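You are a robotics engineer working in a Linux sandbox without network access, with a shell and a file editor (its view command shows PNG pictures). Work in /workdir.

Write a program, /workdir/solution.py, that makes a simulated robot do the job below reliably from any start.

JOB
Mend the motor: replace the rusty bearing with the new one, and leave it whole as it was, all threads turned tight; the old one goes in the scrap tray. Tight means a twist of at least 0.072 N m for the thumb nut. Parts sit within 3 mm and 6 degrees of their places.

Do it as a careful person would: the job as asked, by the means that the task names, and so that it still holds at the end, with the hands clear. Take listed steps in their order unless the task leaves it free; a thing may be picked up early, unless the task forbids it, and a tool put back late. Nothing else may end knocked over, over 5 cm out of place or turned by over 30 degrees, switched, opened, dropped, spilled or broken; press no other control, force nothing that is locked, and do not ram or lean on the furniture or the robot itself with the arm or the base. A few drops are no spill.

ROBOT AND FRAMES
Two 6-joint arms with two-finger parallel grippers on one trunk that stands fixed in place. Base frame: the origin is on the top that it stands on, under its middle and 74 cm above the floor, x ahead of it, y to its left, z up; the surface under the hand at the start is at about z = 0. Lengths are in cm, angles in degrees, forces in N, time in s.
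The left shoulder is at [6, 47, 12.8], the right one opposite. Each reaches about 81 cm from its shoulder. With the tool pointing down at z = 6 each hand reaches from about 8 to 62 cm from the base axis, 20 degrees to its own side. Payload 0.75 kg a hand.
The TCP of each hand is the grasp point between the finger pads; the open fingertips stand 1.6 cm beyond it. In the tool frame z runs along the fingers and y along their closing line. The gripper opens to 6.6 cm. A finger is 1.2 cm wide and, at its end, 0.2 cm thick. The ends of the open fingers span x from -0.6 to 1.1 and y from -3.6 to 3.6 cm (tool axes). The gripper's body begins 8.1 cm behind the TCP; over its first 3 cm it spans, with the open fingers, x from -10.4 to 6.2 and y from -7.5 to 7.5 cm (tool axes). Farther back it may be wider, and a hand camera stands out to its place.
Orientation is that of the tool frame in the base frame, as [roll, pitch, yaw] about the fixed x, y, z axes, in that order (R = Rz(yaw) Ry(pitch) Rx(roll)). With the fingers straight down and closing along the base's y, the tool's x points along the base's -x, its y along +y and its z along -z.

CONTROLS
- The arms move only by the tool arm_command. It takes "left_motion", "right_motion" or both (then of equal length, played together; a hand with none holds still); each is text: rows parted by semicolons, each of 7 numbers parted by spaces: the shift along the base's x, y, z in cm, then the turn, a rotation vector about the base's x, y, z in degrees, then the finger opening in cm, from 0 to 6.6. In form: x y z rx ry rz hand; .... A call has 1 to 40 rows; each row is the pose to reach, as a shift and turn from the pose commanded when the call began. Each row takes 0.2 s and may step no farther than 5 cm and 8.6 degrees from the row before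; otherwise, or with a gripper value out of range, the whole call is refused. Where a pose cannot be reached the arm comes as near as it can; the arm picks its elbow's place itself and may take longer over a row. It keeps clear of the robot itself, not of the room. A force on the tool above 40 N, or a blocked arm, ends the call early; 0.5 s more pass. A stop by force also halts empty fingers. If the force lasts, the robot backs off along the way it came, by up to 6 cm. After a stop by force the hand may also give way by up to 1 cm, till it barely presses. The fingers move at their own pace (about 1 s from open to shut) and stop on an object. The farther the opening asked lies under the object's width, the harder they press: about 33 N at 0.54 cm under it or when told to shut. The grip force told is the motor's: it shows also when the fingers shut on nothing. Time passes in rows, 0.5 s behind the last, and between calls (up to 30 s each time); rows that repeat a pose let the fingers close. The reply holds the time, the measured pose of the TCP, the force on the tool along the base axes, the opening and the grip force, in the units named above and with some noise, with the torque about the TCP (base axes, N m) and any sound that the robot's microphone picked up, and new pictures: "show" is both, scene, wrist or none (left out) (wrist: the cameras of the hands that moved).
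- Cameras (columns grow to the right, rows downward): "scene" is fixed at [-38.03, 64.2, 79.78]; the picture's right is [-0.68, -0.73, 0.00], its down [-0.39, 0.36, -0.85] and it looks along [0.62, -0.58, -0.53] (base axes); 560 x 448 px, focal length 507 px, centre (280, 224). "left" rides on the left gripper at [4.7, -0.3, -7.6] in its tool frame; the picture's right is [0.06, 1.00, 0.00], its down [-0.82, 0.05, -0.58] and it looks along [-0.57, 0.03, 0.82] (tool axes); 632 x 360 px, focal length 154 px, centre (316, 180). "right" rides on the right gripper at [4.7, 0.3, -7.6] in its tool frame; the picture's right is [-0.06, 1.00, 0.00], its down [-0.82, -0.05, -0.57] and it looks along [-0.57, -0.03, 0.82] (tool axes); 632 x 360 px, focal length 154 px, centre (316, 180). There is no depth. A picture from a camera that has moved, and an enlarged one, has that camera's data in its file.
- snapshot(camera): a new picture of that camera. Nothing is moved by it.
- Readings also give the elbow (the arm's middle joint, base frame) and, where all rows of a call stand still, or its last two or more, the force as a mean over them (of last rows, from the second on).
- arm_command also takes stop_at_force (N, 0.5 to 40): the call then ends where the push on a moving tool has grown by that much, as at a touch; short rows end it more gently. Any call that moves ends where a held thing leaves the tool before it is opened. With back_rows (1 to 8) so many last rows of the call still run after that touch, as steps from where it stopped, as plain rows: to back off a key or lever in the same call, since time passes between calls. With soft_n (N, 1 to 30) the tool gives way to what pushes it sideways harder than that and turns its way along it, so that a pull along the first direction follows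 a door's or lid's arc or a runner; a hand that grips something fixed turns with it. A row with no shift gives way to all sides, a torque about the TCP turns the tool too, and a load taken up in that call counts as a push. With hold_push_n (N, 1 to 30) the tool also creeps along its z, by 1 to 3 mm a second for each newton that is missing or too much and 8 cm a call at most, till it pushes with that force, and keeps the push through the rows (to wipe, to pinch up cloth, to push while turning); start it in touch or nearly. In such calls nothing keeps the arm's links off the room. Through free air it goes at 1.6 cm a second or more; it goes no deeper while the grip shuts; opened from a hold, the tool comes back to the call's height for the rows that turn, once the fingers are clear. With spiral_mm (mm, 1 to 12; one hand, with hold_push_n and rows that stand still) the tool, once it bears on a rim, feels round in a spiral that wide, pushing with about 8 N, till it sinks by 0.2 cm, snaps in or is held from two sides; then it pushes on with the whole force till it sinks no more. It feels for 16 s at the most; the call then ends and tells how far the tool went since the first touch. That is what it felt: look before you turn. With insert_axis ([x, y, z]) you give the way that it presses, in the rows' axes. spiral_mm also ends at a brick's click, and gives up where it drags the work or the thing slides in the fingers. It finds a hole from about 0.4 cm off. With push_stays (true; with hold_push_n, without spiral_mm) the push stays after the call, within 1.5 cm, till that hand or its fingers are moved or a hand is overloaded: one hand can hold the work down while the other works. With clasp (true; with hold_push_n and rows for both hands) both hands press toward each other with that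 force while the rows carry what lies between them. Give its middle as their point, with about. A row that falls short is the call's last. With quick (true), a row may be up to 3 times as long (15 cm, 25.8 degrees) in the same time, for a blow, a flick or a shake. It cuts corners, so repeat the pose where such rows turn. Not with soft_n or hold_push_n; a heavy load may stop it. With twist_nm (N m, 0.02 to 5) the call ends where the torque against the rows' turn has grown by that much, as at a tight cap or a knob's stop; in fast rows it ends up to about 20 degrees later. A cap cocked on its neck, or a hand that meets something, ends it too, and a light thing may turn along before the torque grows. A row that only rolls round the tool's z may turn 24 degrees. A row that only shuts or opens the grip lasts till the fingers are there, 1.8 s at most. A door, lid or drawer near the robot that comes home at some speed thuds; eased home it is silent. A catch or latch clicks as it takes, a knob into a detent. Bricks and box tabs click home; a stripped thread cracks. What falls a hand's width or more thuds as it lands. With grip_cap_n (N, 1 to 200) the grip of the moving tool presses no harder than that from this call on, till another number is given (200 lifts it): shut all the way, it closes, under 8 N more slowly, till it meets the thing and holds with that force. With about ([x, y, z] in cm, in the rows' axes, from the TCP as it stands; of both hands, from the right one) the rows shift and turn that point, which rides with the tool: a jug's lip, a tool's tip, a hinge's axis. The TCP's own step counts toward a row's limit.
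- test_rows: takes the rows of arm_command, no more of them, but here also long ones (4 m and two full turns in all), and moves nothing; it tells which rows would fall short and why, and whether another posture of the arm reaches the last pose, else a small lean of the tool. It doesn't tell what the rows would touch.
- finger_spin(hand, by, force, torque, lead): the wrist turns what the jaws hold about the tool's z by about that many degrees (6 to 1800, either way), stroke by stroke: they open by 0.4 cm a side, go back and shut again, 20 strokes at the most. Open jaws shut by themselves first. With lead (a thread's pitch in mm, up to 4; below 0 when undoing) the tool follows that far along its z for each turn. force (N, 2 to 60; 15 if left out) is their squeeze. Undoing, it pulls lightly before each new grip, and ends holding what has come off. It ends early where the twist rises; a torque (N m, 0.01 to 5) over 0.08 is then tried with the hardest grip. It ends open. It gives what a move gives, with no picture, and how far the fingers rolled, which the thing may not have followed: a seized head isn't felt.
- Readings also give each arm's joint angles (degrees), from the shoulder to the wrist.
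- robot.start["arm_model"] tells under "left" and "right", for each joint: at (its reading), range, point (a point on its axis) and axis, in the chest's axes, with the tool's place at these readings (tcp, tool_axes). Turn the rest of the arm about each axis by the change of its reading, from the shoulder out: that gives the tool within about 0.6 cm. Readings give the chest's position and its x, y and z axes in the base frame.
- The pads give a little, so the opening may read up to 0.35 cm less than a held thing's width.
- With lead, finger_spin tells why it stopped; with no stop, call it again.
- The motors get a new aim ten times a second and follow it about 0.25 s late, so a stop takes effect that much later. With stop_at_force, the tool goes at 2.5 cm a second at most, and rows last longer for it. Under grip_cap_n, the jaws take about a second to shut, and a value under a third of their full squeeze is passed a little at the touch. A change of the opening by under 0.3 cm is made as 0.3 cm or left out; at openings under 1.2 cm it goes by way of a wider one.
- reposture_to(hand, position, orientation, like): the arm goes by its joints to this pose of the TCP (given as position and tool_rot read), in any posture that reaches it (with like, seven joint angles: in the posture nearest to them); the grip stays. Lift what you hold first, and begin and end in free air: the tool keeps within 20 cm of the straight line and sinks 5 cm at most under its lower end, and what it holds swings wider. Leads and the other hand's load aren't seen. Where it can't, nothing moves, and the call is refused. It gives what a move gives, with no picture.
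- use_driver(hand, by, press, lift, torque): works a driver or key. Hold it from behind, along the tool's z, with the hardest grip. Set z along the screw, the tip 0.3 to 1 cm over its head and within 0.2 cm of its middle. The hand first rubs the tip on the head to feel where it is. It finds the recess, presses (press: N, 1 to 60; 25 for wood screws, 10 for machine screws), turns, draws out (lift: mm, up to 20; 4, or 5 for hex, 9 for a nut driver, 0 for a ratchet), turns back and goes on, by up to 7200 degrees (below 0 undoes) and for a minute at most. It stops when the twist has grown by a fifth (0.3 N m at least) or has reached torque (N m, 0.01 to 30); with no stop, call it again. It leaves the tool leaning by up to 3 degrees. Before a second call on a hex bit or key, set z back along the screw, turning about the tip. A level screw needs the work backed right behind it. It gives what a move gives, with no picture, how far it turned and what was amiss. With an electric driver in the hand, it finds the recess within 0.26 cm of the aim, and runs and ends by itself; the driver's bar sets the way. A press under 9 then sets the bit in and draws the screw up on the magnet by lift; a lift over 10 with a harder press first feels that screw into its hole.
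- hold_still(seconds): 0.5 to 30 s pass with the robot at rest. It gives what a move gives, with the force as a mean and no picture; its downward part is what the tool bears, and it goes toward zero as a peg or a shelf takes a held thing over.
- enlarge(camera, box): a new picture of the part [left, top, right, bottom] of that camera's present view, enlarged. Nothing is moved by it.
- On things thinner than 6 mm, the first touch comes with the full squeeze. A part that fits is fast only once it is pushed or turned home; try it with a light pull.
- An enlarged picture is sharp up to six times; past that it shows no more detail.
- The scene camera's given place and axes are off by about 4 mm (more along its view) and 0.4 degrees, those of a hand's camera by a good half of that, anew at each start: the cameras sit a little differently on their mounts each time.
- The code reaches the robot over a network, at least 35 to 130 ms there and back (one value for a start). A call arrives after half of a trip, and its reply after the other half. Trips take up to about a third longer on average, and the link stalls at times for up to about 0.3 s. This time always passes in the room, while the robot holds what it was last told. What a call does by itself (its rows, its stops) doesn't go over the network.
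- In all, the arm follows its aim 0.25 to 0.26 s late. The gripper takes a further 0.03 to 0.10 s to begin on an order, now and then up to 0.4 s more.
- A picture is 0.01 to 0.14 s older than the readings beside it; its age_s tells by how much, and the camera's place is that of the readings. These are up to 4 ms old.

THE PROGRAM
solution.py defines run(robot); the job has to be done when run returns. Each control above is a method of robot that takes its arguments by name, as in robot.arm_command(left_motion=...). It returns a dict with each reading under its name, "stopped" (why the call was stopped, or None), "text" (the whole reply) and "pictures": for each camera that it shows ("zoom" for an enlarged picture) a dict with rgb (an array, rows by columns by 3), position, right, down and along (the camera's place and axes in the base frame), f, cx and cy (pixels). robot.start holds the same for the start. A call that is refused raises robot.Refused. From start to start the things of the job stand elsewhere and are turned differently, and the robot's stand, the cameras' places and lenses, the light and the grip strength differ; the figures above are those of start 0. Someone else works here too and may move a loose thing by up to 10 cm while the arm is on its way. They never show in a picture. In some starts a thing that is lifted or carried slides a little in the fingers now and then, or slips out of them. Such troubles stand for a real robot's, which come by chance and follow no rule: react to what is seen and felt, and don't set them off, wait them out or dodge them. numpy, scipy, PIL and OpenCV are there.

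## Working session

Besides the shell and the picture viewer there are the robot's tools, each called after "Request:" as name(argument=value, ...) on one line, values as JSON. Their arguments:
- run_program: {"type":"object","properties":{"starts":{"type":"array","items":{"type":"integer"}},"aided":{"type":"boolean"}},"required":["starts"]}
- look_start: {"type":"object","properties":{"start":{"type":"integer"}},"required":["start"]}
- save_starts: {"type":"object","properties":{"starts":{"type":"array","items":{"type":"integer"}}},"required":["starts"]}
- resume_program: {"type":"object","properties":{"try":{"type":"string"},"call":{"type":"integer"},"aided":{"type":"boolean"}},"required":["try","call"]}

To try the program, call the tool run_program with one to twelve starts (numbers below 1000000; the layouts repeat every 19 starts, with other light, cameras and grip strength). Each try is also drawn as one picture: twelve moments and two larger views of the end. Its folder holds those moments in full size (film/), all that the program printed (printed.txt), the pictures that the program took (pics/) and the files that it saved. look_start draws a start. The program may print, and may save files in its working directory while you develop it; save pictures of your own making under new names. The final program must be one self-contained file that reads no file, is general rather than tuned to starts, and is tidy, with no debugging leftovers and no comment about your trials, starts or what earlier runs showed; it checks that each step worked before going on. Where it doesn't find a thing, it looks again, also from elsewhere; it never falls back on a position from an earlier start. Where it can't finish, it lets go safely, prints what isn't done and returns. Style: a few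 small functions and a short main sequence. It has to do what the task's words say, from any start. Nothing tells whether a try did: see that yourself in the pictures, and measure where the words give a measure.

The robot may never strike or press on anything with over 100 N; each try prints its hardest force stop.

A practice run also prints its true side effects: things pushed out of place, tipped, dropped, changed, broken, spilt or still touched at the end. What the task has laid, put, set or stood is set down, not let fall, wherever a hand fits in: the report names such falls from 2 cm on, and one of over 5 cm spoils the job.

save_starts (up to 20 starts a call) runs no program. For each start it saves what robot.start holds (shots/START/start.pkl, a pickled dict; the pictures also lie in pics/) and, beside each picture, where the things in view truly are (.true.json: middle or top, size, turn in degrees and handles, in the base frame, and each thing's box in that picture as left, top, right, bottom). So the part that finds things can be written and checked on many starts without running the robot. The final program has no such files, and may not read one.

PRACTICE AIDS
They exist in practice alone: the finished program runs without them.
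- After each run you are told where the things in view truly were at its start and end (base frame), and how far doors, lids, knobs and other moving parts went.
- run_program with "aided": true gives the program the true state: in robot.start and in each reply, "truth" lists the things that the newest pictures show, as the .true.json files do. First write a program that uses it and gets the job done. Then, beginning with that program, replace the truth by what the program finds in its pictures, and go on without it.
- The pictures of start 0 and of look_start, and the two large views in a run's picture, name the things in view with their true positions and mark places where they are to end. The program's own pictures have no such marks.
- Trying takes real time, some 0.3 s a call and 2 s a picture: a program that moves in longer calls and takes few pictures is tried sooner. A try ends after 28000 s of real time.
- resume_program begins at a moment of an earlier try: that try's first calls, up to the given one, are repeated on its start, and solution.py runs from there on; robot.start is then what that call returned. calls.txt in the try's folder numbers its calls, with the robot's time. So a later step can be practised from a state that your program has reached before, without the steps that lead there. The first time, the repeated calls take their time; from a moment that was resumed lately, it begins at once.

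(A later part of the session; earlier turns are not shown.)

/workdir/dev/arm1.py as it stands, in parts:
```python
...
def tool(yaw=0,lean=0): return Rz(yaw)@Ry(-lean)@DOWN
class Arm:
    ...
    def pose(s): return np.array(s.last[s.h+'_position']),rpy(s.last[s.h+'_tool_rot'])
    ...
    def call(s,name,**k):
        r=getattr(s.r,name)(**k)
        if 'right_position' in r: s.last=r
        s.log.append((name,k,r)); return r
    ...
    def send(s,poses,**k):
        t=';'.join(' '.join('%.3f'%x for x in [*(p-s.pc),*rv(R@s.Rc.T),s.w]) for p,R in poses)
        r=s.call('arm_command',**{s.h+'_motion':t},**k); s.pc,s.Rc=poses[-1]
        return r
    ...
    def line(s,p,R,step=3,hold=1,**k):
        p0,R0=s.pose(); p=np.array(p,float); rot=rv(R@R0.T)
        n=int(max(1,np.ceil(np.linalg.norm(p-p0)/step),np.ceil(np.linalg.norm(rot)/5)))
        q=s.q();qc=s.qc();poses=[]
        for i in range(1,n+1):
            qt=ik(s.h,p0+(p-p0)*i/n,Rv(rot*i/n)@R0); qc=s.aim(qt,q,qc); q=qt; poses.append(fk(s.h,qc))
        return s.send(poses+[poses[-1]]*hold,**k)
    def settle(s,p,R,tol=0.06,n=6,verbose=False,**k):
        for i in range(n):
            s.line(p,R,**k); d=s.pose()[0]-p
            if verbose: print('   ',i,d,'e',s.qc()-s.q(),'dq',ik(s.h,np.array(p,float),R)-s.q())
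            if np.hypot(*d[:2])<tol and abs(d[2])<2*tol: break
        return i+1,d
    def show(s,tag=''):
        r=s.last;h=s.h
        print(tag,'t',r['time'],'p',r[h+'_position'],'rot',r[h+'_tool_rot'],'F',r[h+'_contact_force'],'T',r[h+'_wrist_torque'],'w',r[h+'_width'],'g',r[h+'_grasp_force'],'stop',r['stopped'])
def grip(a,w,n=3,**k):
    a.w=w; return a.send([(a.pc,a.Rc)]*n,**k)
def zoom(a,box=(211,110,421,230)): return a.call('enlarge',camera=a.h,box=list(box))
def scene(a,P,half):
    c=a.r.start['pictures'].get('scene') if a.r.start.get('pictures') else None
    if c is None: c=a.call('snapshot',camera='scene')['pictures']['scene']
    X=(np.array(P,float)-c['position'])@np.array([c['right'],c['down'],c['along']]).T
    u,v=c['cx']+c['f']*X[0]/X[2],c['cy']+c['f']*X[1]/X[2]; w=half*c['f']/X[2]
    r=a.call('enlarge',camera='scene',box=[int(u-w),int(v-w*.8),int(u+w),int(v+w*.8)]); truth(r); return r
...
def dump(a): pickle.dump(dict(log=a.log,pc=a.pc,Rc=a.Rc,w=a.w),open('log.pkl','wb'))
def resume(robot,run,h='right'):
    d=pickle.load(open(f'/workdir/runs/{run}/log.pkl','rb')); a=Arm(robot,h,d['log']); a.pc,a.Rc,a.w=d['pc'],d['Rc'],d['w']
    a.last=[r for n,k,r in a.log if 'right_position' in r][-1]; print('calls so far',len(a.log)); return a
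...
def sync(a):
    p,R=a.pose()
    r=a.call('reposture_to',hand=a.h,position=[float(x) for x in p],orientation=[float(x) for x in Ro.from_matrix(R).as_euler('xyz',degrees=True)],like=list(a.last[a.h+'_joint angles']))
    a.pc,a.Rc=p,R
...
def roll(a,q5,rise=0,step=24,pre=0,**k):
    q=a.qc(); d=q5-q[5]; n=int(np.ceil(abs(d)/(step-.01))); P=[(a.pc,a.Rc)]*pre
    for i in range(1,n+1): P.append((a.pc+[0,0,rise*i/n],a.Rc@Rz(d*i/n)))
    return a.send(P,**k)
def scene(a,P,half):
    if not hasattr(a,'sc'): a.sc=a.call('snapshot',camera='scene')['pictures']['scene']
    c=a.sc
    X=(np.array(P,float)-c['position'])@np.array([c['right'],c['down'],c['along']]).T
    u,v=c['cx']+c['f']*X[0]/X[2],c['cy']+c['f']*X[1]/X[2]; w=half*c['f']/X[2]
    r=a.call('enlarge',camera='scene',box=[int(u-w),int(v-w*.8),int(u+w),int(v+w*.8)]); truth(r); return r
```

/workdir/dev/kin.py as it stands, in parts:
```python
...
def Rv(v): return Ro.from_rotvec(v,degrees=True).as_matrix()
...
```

View /tmp/m.png

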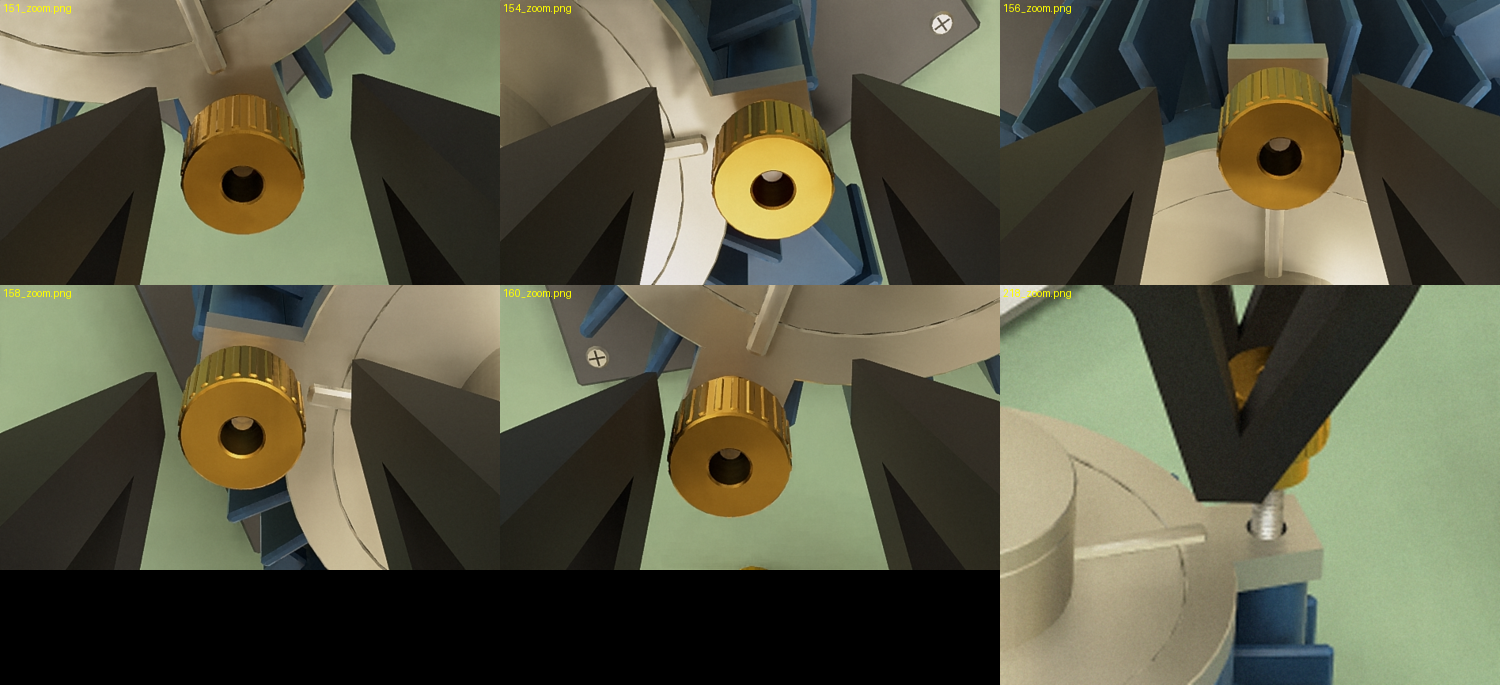

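```bash
cd /workdir; ls; ls runs; cat dev/kin.py; cat dev/arm1.py; cat solution.py
```

```text
dev
pics
runs
shots
solution.py
start0
002_start0
003_start0
004_start0
005_start0
006_start0
007_start0
008_start12
008_start14
008_start16
008_start18
008_start2
008_start6
009_start0
010_start0
011_start0
012_start0
import numpy as np
from scipy.spatial.transform import Rotation as Ro
def rpy(a): return Ro.from_euler('xyz',a,degrees=True).as_matrix()
def rv(R): return Ro.from_matrix(R).as_rotvec(degrees=True)
def Rv(v): return Ro.from_rotvec(v,degrees=True).as_matrix()
def Rx(a): return Rv([a,0,0])
def Ry(a): return Rv([0,a,0])
def Rz(a): return Rv([0,0,a])
SH={'left':np.array([6,47,12.8]),'right':np.array([6,-47,12.8])}
UP=np.array([5.955,0,30.]); FORE=30.; HAND=19.97
T0=np.array([[0,0,1],[0,1,0],[-1,0,0.]])
# canonical joints: waist (about +z), shoulder (about y), elbow, roll(about x), pitch, roll
def fk(h,q):
    R=Rz(q[0])@Ry(q[1]); e=SH[h]+R@UP
    R=R@Ry(q[2]-90); w=e+R@[FORE,0,0]
    R=R@Rx(q[3])@Ry(q[4])@Rx(q[5])
    return w+R@[HAND,0,0],R@T0
def ik(h,p,R):
    Rh=R@T0.T; w=p-Rh[:,0]*HAND-SH[h]
    q0=np.degrees(np.arctan2(w[1],w[0])); r=np.hypot(w[0],w[1]); d=np.linalg.norm(w); L=np.linalg.norm(UP)
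    c=(d*d-L*L-FORE*FORE)/(2*L*FORE); bend=np.arccos(np.clip(c,-1,1))
    a=np.arctan2(r,w[2])-np.arctan2(FORE*np.sin(bend),L+FORE*np.cos(bend)); off=np.arctan2(UP[0],UP[2])
    q1=np.degrees(a-off); q2=np.degrees(bend+off)
    M=(Rz(q0)@Ry(q1+q2-90)).T@Rh
    e=Ro.from_matrix(M).as_euler('XYX',degrees=True)
    return np.array([q0,q1,q2,e[0],e[1],e[2]])
def jread(r,h):
    j=np.array(r[h+'_joint angles'])[[0,1,3,4,5,6]]
    return j*(np.array([-1,1,1,-1,1,-1]) if h=='left' else 1)
def jac(h,q):
    p0,R0=fk(h,q); J=np.zeros((6,6))
    for j in range(6):
        d=np.array(q,float); d[j]+=1e-3; p,R=fk(h,d)
        J[:3,j]=(p-p0)/1e-3; J[3:,j]=rv(R@R0.T)/1e-3
    return J   # cm per deg, deg per deg
def torques(h,r):
    J=jac(h,jread(r,h)); return J[:3].T@r[h+'_contact_force']*0.01*57.296+J[3:].T@r[h+'_wrist_torque']
from kin import *
import pickle
DOWN=np.diag([-1.,1,-1])
def tool(yaw=0,lean=0): return Rz(yaw)@Ry(-lean)@DOWN
class Arm:
    def __init__(s,robot,h,log):
        s.r=robot;s.h=h;s.log=log;s.last=robot.start;s.w=6.6
        s.pc,s.Rc=s.pose()
    def pose(s): return np.array(s.last[s.h+'_position']),rpy(s.last[s.h+'_tool_rot'])
    def q(s): return ik(s.h,*s.pose())
    def qc(s): return ik(s.h,s.pc,s.Rc)
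    def call(s,name,**k):
        r=getattr(s.r,name)(**k)
        if 'right_position' in r: s.last=r
        s.log.append((name,k,r)); return r
    def reposture(s,p,R):
        s.call('reposture_to',hand=s.h,position=[float(x) for x in p],orientation=[float(x) for x in Ro.from_matrix(R).as_euler('xyz',degrees=True)])
        s.pc,s.Rc=np.array(p,float),R
    def send(s,poses,**k):
        t=';'.join(' '.join('%.3f'%x for x in [*(p-s.pc),*rv(R@s.Rc.T),s.w]) for p,R in poses)
        r=s.call('arm_command',**{s.h+'_motion':t},**k); s.pc,s.Rc=poses[-1]
        return r
    def edges(s,q):
        r=np.hypot(*(fk(s.h,q)[0]-SH[s.h])[:2])
        return np.array([-.12,-(.4+.04*r),-.6,-.2,-.35,-.3]),np.array([.25,.012*r-.3,.1,.2,.3,.3])
    def aim(s,qt,q,qc,dead=0.04):
        lo,hi=s.edges(qt); d=qt-q; e=qc-q
        return qt+np.where(d>dead,np.maximum(hi,np.minimum(e,hi+1)),np.where(d<-dead,np.minimum(lo,np.maximum(e,lo-1)),np.clip(e,lo*.75+hi*.25,lo*.25+hi*.75)))
    def line(s,p,R,step=3,hold=1,**k):
        p0,R0=s.pose(); p=np.array(p,float); rot=rv(R@R0.T)
        n=int(max(1,np.ceil(np.linalg.norm(p-p0)/step),np.ceil(np.linalg.norm(rot)/5)))
        q=s.q();qc=s.qc();poses=[]
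        for i in range(1,n+1):
            qt=ik(s.h,p0+(p-p0)*i/n,Rv(rot*i/n)@R0); qc=s.aim(qt,q,qc); q=qt; poses.append(fk(s.h,qc))
        return s.send(poses+[poses[-1]]*hold,**k)
    def settle(s,p,R,tol=0.06,n=6,verbose=False,**k):
        for i in range(n):
            s.line(p,R,**k); d=s.pose()[0]-p
            if verbose: print('   ',i,d,'e',s.qc()-s.q(),'dq',ik(s.h,np.array(p,float),R)-s.q())
            if np.hypot(*d[:2])<tol and abs(d[2])<2*tol: break
        return i+1,d
    def show(s,tag=''):
        r=s.last;h=s.h
        print(tag,'t',r['time'],'p',r[h+'_position'],'rot',r[h+'_tool_rot'],'F',r[h+'_contact_force'],'T',r[h+'_wrist_torque'],'w',r[h+'_width'],'g',r[h+'_grasp_force'],'stop',r['stopped'])
def grip(a,w,n=3,**k):
    a.w=w; return a.send([(a.pc,a.Rc)]*n,**k)
def zoom(a,box=(211,110,421,230)): return a.call('enlarge',camera=a.h,box=list(box))
def scene(a,P,half):
    c=a.r.start['pictures'].get('scene') if a.r.start.get('pictures') else None
    if c is None: c=a.call('snapshot',camera='scene')['pictures']['scene']
    X=(np.array(P,float)-c['position'])@np.array([c['right'],c['down'],c['along']]).T
    u,v=c['cx']+c['f']*X[0]/X[2],c['cy']+c['f']*X[1]/X[2]; w=half*c['f']/X[2]
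    r=a.call('enlarge',camera='scene',box=[int(u-w),int(v-w*.8),int(u+w),int(v+w*.8)]); truth(r); return r
def truth(r,skip=('leaflet','scrap tray')):
    print('   ',[(t['name'],t['centre'],t['yaw'],t['tilt']) for t in r.get('truth',[]) if t['name'] not in skip])
def dump(a): pickle.dump(dict(log=a.log,pc=a.pc,Rc=a.Rc,w=a.w),open('log.pkl','wb'))
def resume(robot,run,h='right'):
    d=pickle.load(open(f'/workdir/runs/{run}/log.pkl','rb')); a=Arm(robot,h,d['log']); a.pc,a.Rc,a.w=d['pc'],d['Rc'],d['w']
    a.last=[r for n,k,r in a.log if 'right_position' in r][-1]; print('calls so far',len(a.log)); return a
np.set_printoptions(precision=2,suppress=True,linewidth=200)
_seen={}
def truth(r,skip=('leaflet','scrap tray')):
    out=[]
    for t in r.get('truth',[]):
        if t['name'] in skip: continue
        k=(t['name'],*t['centre'],t['yaw'],t['tilt'])
        if k not in _seen: out.append(k); _seen[k]=1
    if out: print('   ',out)
def sync(a):
    p,R=a.pose()
    r=a.call('reposture_to',hand=a.h,position=[float(x) for x in p],orientation=[float(x) for x in Ro.from_matrix(R).as_euler('xyz',degrees=True)],like=list(a.last[a.h+'_joint angles']))
    a.pc,a.Rc=p,R
def extra(r):
    print('   >',[l for l in r['text'].splitlines() if not l.startswith(('left_','right_','chest','time','right joints','left joints'))])
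def roll(a,q5,rise=0,step=24,pre=0,**k):
    q=a.qc(); d=q5-q[5]; n=int(np.ceil(abs(d)/(step-.01))); P=[(a.pc,a.Rc)]*pre
    for i in range(1,n+1): P.append((a.pc+[0,0,rise*i/n],a.Rc@Rz(d*i/n)))
    return a.send(P,**k)
def scene(a,P,half):
    if not hasattr(a,'sc'): a.sc=a.call('snapshot',camera='scene')['pictures']['scene']
    c=a.sc
    X=(np.array(P,float)-c['position'])@np.array([c['right'],c['down'],c['along']]).T
    u,v=c['cx']+c['f']*X[0]/X[2],c['cy']+c['f']*X[1]/X[2]; w=half*c['f']/X[2]
    r=a.call('enlarge',camera='scene',box=[int(u-w),int(v-w*.8),int(u+w),int(v+w*.8)]); truth(r); return r
import sys,os,time
sys.path.insert(0,'/workdir/dev')
from arm1 import *
def run(robot):
    a=resume(robot,'010_start0')
    dR=Rv([3.6,.3,-3.3]); dp=np.array([-.97,1.0,-.15]); R=dR.T@tool(0)
    P=lambda z,x=22.3,y=-5.68: np.array([x,y,z])-dp
    a.w=2.8
    a.line(P(20),R); a.settle(P(16),R,n=2,tol=.1);  a.settle(P(14),R,n=3,tol=.1); a.show()
    for q5 in (-160,-80,0,80,160):
        roll(a,q5); a.show(f'roll {q5}'); print(a.qc(),a.q()); zoom(a,(263,130,368,190))
    for i in range(10):
        grip(a,0,n=1); a.show('grip')
        roll(a,-160,rise=.07); a.show('turned'); scene(a,[22.3,-5.7,13],3)
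        z0=a.pose()[0][2]; p0=a.pc.copy()
        if i>=3:
            for k in range(6):
                a.send([(a.pc+[0,0,.3],a.Rc)]); a.show('  pull')
                if a.pose()[0][2]-z0>.4 or a.last['right_contact_force'][2]<-15: break
            if a.pose()[0][2]-z0>.4: break
            a.send([(p0,a.Rc)])
        grip(a,2.8,n=1); roll(a,160)
    scene(a,[22.3,-5.7,13],3)
    dump(a)
```

```bash
cd /workdir; cat dev/cam.py; cat dev/fit0.py; cat dev/mont.py; ls shots/0 shots/0/pics; cat shots/0/pics/*scene*.true.json | head -c 5000
```

```text
import json, numpy as np
from PIL import Image
def load(path):
    d=json.load(open(path+'.json')); d['rgb']=np.array(Image.open(path+'.png').convert('RGB')); return d
def axes(c): return np.array([c['right'],c['down'],c['along']]).T
def ray(c,u,v): return axes(c)@np.array([(u-c['cx'])/c['f'],(v-c['cy'])/c['f'],1])
def onz(c,u,v,z):
    d=ray(c,u,v); p=np.array(c['position']); return p+d*(z-p[2])/d[2]
def proj(c,P):
    X=(np.asarray(P,float)-c['position'])@axes(c); return np.stack([c['cx']+c['f']*X[...,0]/X[...,2],c['cy']+c['f']*X[...,1]/X[...,2]],-1)
import numpy as np, cv2
from kin import *
from cam import *
def circle(c,r,n=60,a0=0,a1=360):
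    a=np.radians(a0+(a1-a0)*(np.arange(n)+.5)/n)
    P=np.array(c,float)+r*np.stack([np.cos(a),np.sin(a),0*a],1); T=np.stack([-np.sin(a),np.cos(a),0*a],1)
    return P,T
def seg(a,b,n=20):
    a=np.array(a,float);b=np.array(b,float); t=(np.arange(n)[:,None]+.5)/n
    return a+(b-a)*t,np.tile((b-a)/np.linalg.norm(b-a),(n,1))
def cat(L): return np.vstack([l[0] for l in L]),np.vstack([l[1] for l in L])
def pr(c,A,o,P):
    X=(P-o)@A; return np.stack([c['cx']+c['f']*X[:,0]/X[:,2],c['cy']+c['f']*X[:,1]/X[:,2]],-1)
def search(img,uv,nrm,w):
    s=np.arange(-w-1,w+1.01,.5); tan=nrm[:,::-1]*[-1,1]
    prof=0
    for k in (-1,0,1):
        g=(uv[:,None]+nrm[:,None]*s[None,:,None]+k*tan[:,None]).astype(np.float32)-.5
        prof=prof+cv2.remap(img,g[...,0],g[...,1],cv2.INTER_LINEAR,borderMode=cv2.BORDER_REPLICATE)/3
    G=np.linalg.norm(prof[:,2:]-prof[:,:-2],axis=2); s=s[1:-1]
    pk=(G[:,1:-1]>=G[:,:-2])&(G[:,1:-1]>G[:,2:]); sc=np.sqrt(G[:,1:-1])*pk*np.exp(-.5*(s[1:-1]/(.7*w))**2)
    i=sc.argmax(1)+1; r=np.arange(len(i)); a,b,c=G[r,i-1],G[r,i],G[r,i+1]
    d=s[i]+.5*.5*(a-c)/np.minimum(a-2*b+c,-1e-6)
    inside=(uv[:,0]>2)&(uv[:,1]>2)&(uv[:,0]<img.shape[1]-2)&(uv[:,1]<img.shape[0]-2)
    return d,np.where((sc.max(1)>0)&inside,b,0)
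def fit(c,A,o,model,widths=(14,10,7,5,4,3,3),sig=(3,.05),piv=None):
    img=cv2.GaussianBlur(c['rgb'].astype(np.float32),(0,0),.7); P,T=model; piv=P.mean(0) if piv is None else piv
    x=np.zeros(6)
    def pose(x): R=Rv(x[3:]); return R@A,piv+R@(o-piv)+x[:3]
    for w in widths:
        uv=pr(c,*pose(x),P); t=pr(c,*pose(x),P+1e-3*T)-uv; t/=np.linalg.norm(t,axis=1)[:,None]; n=t[:,::-1]*[1,-1]
        d,g=search(img,uv,n,w)
        J=np.stack([((pr(c,*pose(x+1e-4*e),P)-uv)*n).sum(1)/1e-4 for e in np.eye(6)],1)
        dx=np.zeros(6); L=np.diag([1/sig[0]**2]*3+[1/(57*sig[1])**2]*3)
        for k in range(8):
            r=d-J@dx; wt=np.clip(g/15,0,1)/(1+(r/max(.5,w/5))**2)**2
            dx=np.linalg.solve(J.T@(J*wt[:,None])+L,J.T@(wt*d)-L@x)
        x=x+dx
    r=d-J@dx
    return (*pose(x),float(np.mean((abs(r)<1)&(g>6))))
def draw(c,A,o,model,out,k=2):
    im=cv2.resize(c['rgb'],None,fx=k,fy=k,interpolation=cv2.INTER_CUBIC)
    for u,v in pr(c,A,o,model[0])*k:
        if abs(u)<1e4 and abs(v)<1e4: cv2.circle(im,(int(u),int(v)),1,(0,255,255),-1)
    Image.fromarray(im).save(out)
CAM={'right':np.array([4.7,.3,-7.6]),'left':np.array([4.7,-.3,-7.6])}
def guess(c,dR,dp,tcp):
    return dR@axes(c),tcp+dp+dR@(np.array(c['position'])-tcp)
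def corr(c,A,o,tcp):
    dR=A@axes(c).T; return dR,o-dR@(np.array(c['position'])-tcp)-tcp
np.set_printoptions(precision=2,suppress=True,linewidth=200)
import sys,glob
from PIL import Image, ImageDraw
def mont(files,out,cols=3,w=632):
    ims=[Image.open(f).convert('RGB') for f in files]
    ims=[i.resize((w,round(i.height*w/i.width))) if i.width!=w else i for i in ims]
    rows=[ims[i:i+cols] for i in range(0,len(ims),cols)]
    H=[max(i.height for i in r) for r in rows]
    M=Image.new('RGB',(w*min(cols,len(ims)),sum(H))); y=0;k=0
    for r,h in zip(rows,H):
        for x,i in enumerate(r):
            M.paste(i,(x*w,y)); ImageDraw.Draw(M).text((x*w+3,y+2),files[k].split('/')[-1],fill=(255,255,0)); k+=1
        y+=h
    M.save(out)
if __name__=='__main__':
    mont(sys.argv[3:],'/tmp/m.png',int(sys.argv[1]),int(sys.argv[2]))
shots/0:
pics
start.pkl

shots/0/pics:
000_left.json
000_left.png
000_left.true.json
000_right.json
000_right.png
000_right.true.json
000_scene.json
000_scene.png
000_scene.true.json
{"time_s": 0.0, "things": [{"name": "new bearing", "centre": [9.5, -6.6, 0.8], "size": [3.2, 3.2, 1.6], "yaw": -85.0, "tilt": 0, "foot_top_z": [0.0, 1.6], "box": [360, 318, 376, 333]}, {"name": "fan wheel", "centre": [25.0, -1.0, 14.8], "size": [10.4, 10.4, 2.2], "yaw": -90.0, "tilt": 0, "foot_top_z": [13.7, 15.9], "box": [280, 245, 324, 259]}, {"name": "fan cowl", "centre": [25.0, -1.0, 14.3], "size": [13.3, 13.3, 10.1], "yaw": -90.0, "tilt": 0, "foot_top_z": [9.2, 19.3], "box": [271, 227, 333, 293]}, {"name": "scrap tray", "top": [22.8, -25.6, 0.4], "size": [11.8, 8.8], "yaw": 146.0}, {"name": "scrap tray", "centre": [22.8, -25.6, 1.4], "size": [13.0, 10.0, 2.8], "yaw": 146.0, "tilt": 0, "foot_top_z": [0.0, 2.8], "box": [348, 242, 401, 283]}, {"name": "leaflet", "centre":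 [49.1, -6.4, 13.3], "size": [42.0, 19.3, 26.5], "yaw": -87.0, "tilt": 0, "foot_top_z": [0.0, 26.5], "box": [162, 134, 328, 307]}]}
```

View /workdir/start0/pics/000_scene.png

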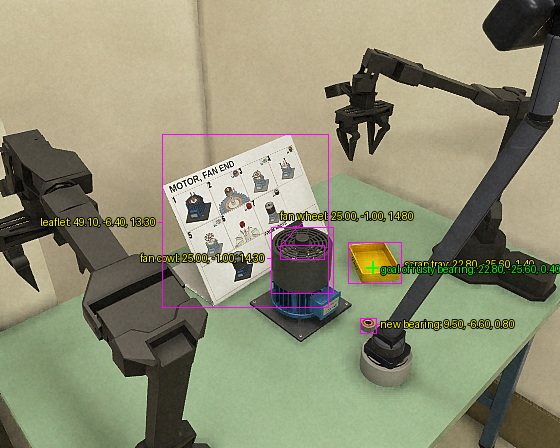

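```bash
cd /workdir; ls runs/012_start0 runs/012_start0/pics | tail -40; ls pics; tail -5 runs/012_start0/calls.txt
```

```text
runs/012_start0:
calls.txt
film
film.png
log.pkl
pics
printed.txt
solution.py

runs/012_start0/pics:
142_zoom.json
142_zoom.png
151_zoom.json
151_zoom.png
154_zoom.json
154_zoom.png
156_zoom.json
156_zoom.png
158_zoom.json
158_zoom.png
160_zoom.json
160_zoom.png
164_scene.json
164_scene.png
165_zoom.json
165_zoom.png
171_zoom.json
171_zoom.png
177_zoom.json
177_zoom.png
183_zoom.json
183_zoom.png
194_zoom.json
194_zoom.png
205_zoom.json
205_zoom.png
214_zoom.json
214_zoom.png
218_zoom.json
218_zoom.png
183 167.9 s enlarge
184 168.6 s arm_command
185 169.4 s arm_command
186 170.2 s arm_command
187 170.2 s enlarge
```

```bash
cd /workdir; cat >> dev/arm1.py <<'EOF'
dR0=Rv([3.6,.3,-3.3]); dp0=np.array([-.97,1.0,-.15])
def P0(x,y,z): return np.array([x,y,z])-dp0
def R0(yaw=0,lean=0): return dR0.T@tool(yaw,lean)
def setdown(a,w,push=3,n=8):
    r=a.send([(a.pc,a.Rc)]*n,hold_push_n=push); a.show('  down'); sync(a); grip(a,w,n=1)
def unscrew(a,strokes=8):
    for i in range(strokes):
        roll(a,160); grip(a,0,n=1); roll(a,-160,rise=.07)
        if i<strokes-1: grip(a,2.8,n=1)
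    a.show('unscrewed')
EOF
cat > solution.py <<'EOF'
import sys,os,time
sys.path.insert(0,'/workdir/dev')
from arm1 import *
def run(robot):
    a=resume(robot,'012_start0')
    def park(x,y):
        p,R=a.pose(); a.line(p+[0,0,6],R); zoom(a,(263,130,368,190)); roll(a,0)
        R=a.pose()[1]
        yaw=np.degrees(np.arctan2(-(dR0@R)[1,0],-(dR0@R)[0,0])); R=R0(yaw)
        a.line(P0(x,y,20),R); a.settle(P0(x,y,5),R,n=2); a.settle(P0(x,y,3.2),R,n=2); setdown(a,2.8); scene(a,[x,y,1],4)
        a.line(P0(x,y,8),R); a.call('snapshot',camera='right'); zoom(a); a.line(P0(x,y,20),R)
    park(30,-14)
    for (x,y),pk in (((22.3,3.68),(34,-19)),((30.4,-1),(34,-26))):
        R=R0(50)
        a.line(P0(x,y,19.5),R); a.call('snapshot',camera='right'); a.settle(P0(x,y,16),R,n=2,tol=.1); zoom(a); a.settle(P0(x,y,14),R,n=3,tol=.1); a.show()
        unscrew(a); scene(a,[x,y,13],4)
        park(*pk)
    R=R0(60); a.w=6.6
    a.line(P0(25,-1,20),R); a.call('snapshot',camera='right'); zoom(a); scene(a,[25,-1,13],8)
    dump(a)
EOF
```

```text
(no output)
```

Request:
resume_program(try="012_start0", call=187, aided=true)

```text
start 0: the program ran to its end; ended at 373 s after 130 calls; force stops 0; side effects: none; picture: runs/013_start0/film.png
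truly, at the start (base frame, cm): new bearing middle [9.5, -6.6, 0.8], turned -85.0 degrees; fan wheel middle [25.0, -1.0, 14.8], turned -90.0 degrees; fan cowl middle [25.0, -1.0, 14.3], turned -90.0 degrees; scrap tray top [22.8, -25.6, 0.4], turned 146.0 degrees; scrap tray middle [22.8, -25.6, 1.4], turned 146.0 degrees; leaflet middle [49.1, -6.4, 13.3], turned -87.0 degrees
truly, at the end (base frame, cm): new bearing middle [9.5, -6.6, 0.8], turned -85.0 degrees; end shield middle [25.7, -1.0, 12.1], turned -90.0 degrees; fan wheel middle [4.3, -27.2, 1.1], turned -91.0 degrees; thumb nut middle [35.2, -26.2, 0.9], turned 131.0 degrees; thumb nut middle [34.4, -19.3, 0.9], turned 143.0 degrees; thumb nut middle [30.8, -13.7, 0.9], turned 153.0 degrees; fan collar middle [14.0, -18.3, 0.6], turned -92.0 degrees; fan cowl middle [34.6, -40.1, 5.1], turned -91.0 degrees; scrap tray top [22.8, -25.6, 0.4], turned 146.0 degrees; leaflet middle [49.1, -6.4, 13.3], turned -87.0 degrees; scrap tray middle [22.8, -25.6, 1.4], turned 146.0 degrees
calls so far 187
  down t 182.2 p [31.15, -14.83, 2.72] rot [-178.1, -2.0, -112.4] F [2.0, 3.8, 1.0] T [-0.23, 0.16, -0.04] w 1.47 g 33.0 stop None
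    [('new bearing', 9.5, -6.6, 0.8, -85.0, 0), ('end shield', 25.7, -1.0, 12.1, -90.0, 0), ('fan wheel', 4.3, -27.2, 1.1, -91.0, 0), ('thumb nut', 30.4, -1.0, 12.5, -90.0, 0), ('thumb nut', 22.3, 3.7, 12.5, -90.0, 0), ('thumb nut', 30.8, -13.7, 0.9, 153.0, 0), ('fan collar', 14.0, -18.3, 0.6, -92.0, 0), ('fan cowl', 34.6, -40.1, 5.1, -91.0, 0)]
 t 192.4 p [23.26, 2.66, 14.18] rot [-177.5, -2.5, -127.1] F [5.6, 17.5, 3.2] T [-0.29, 0.04, 0.03] w 2.77 g 0.1 stop None
unscrewed t 259.9 p [23.17, 2.69, 15.44] rot [177.9, 1.7, 50.5] F [0.3, 0.5, -1.1] T [0.02, 0.01, 0.0] w 1.51 g 33.2 stop None
    [('thumb nut', 22.3, 3.7, 13.2, -56.0, 1)]
  down t 273.1 p [34.8, -19.98, 2.96] rot [-178.2, -3.2, -109.1] F [3.0, 3.0, 8.4] T [-0.21, 0.27, -0.05] w 1.51 g 32.9 stop None
    [('thumb nut', 34.4, -19.3, 0.9, 143.0, 0)]
 t 284.2 p [31.31, -2.06, 14.13] rot [-177.6, -2.9, -126.5] F [0.6, 1.2, -4.5] T [0.2, -0.17, 0.02] w 2.81 g 0.0 stop None
unscrewed t 352.2 p [31.12, -1.98, 15.46] rot [177.4, 1.8, 40.5] F [1.0, 5.0, -0.3] T [-0.07, 0.16, 0.02] w 1.51 g 32.5 stop None
    [('thumb nut', 30.4, -1.1, 13.1, -68.0, 5)]
  down t 365.1 p [35.37, -26.71, 3.4] rot [-177.2, -1.8, -118.3] F [3.3, 2.5, 1.2] T [-0.12, 0.21, -0.01] w 1.51 g 32.7 stop None
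    [('thumb nut', 35.2, -26.2, 0.9, 131.0, 0)]
```

```bash
cd /workdir; ls runs/013_start0/pics/*.png; tail -3 runs/013_start0/calls.txt; f=($(ls runs/013_start0/pics/*.png)); python3 dev/mont.py 3 632 ${f[@]: -12}
```

```text
runs/013_start0/pics/219_zoom.png
runs/013_start0/pics/221_zoom.png
runs/013_start0/pics/233_scene.png
runs/013_start0/pics/234_zoom.png
runs/013_start0/pics/236_right.png
runs/013_start0/pics/237_zoom.png
runs/013_start0/pics/240_right.png
runs/013_start0/pics/243_zoom.png
runs/013_start0/pics/281_zoom.png
runs/013_start0/pics/284_zoom.png
runs/013_start0/pics/295_zoom.png
runs/013_start0/pics/297_right.png
runs/013_start0/pics/298_zoom.png
runs/013_start0/pics/301_right.png
runs/013_start0/pics/304_zoom.png
runs/013_start0/pics/342_zoom.png
runs/013_start0/pics/344_zoom.png
runs/013_start0/pics/355_zoom.png
runs/013_start0/pics/357_right.png
runs/013_start0/pics/358_zoom.png
runs/013_start0/pics/361_right.png
runs/013_start0/pics/362_zoom.png
runs/013_start0/pics/363_zoom.png
315 372.5 s snapshot
316 372.6 s enlarge
317 372.6 s enlarge
```

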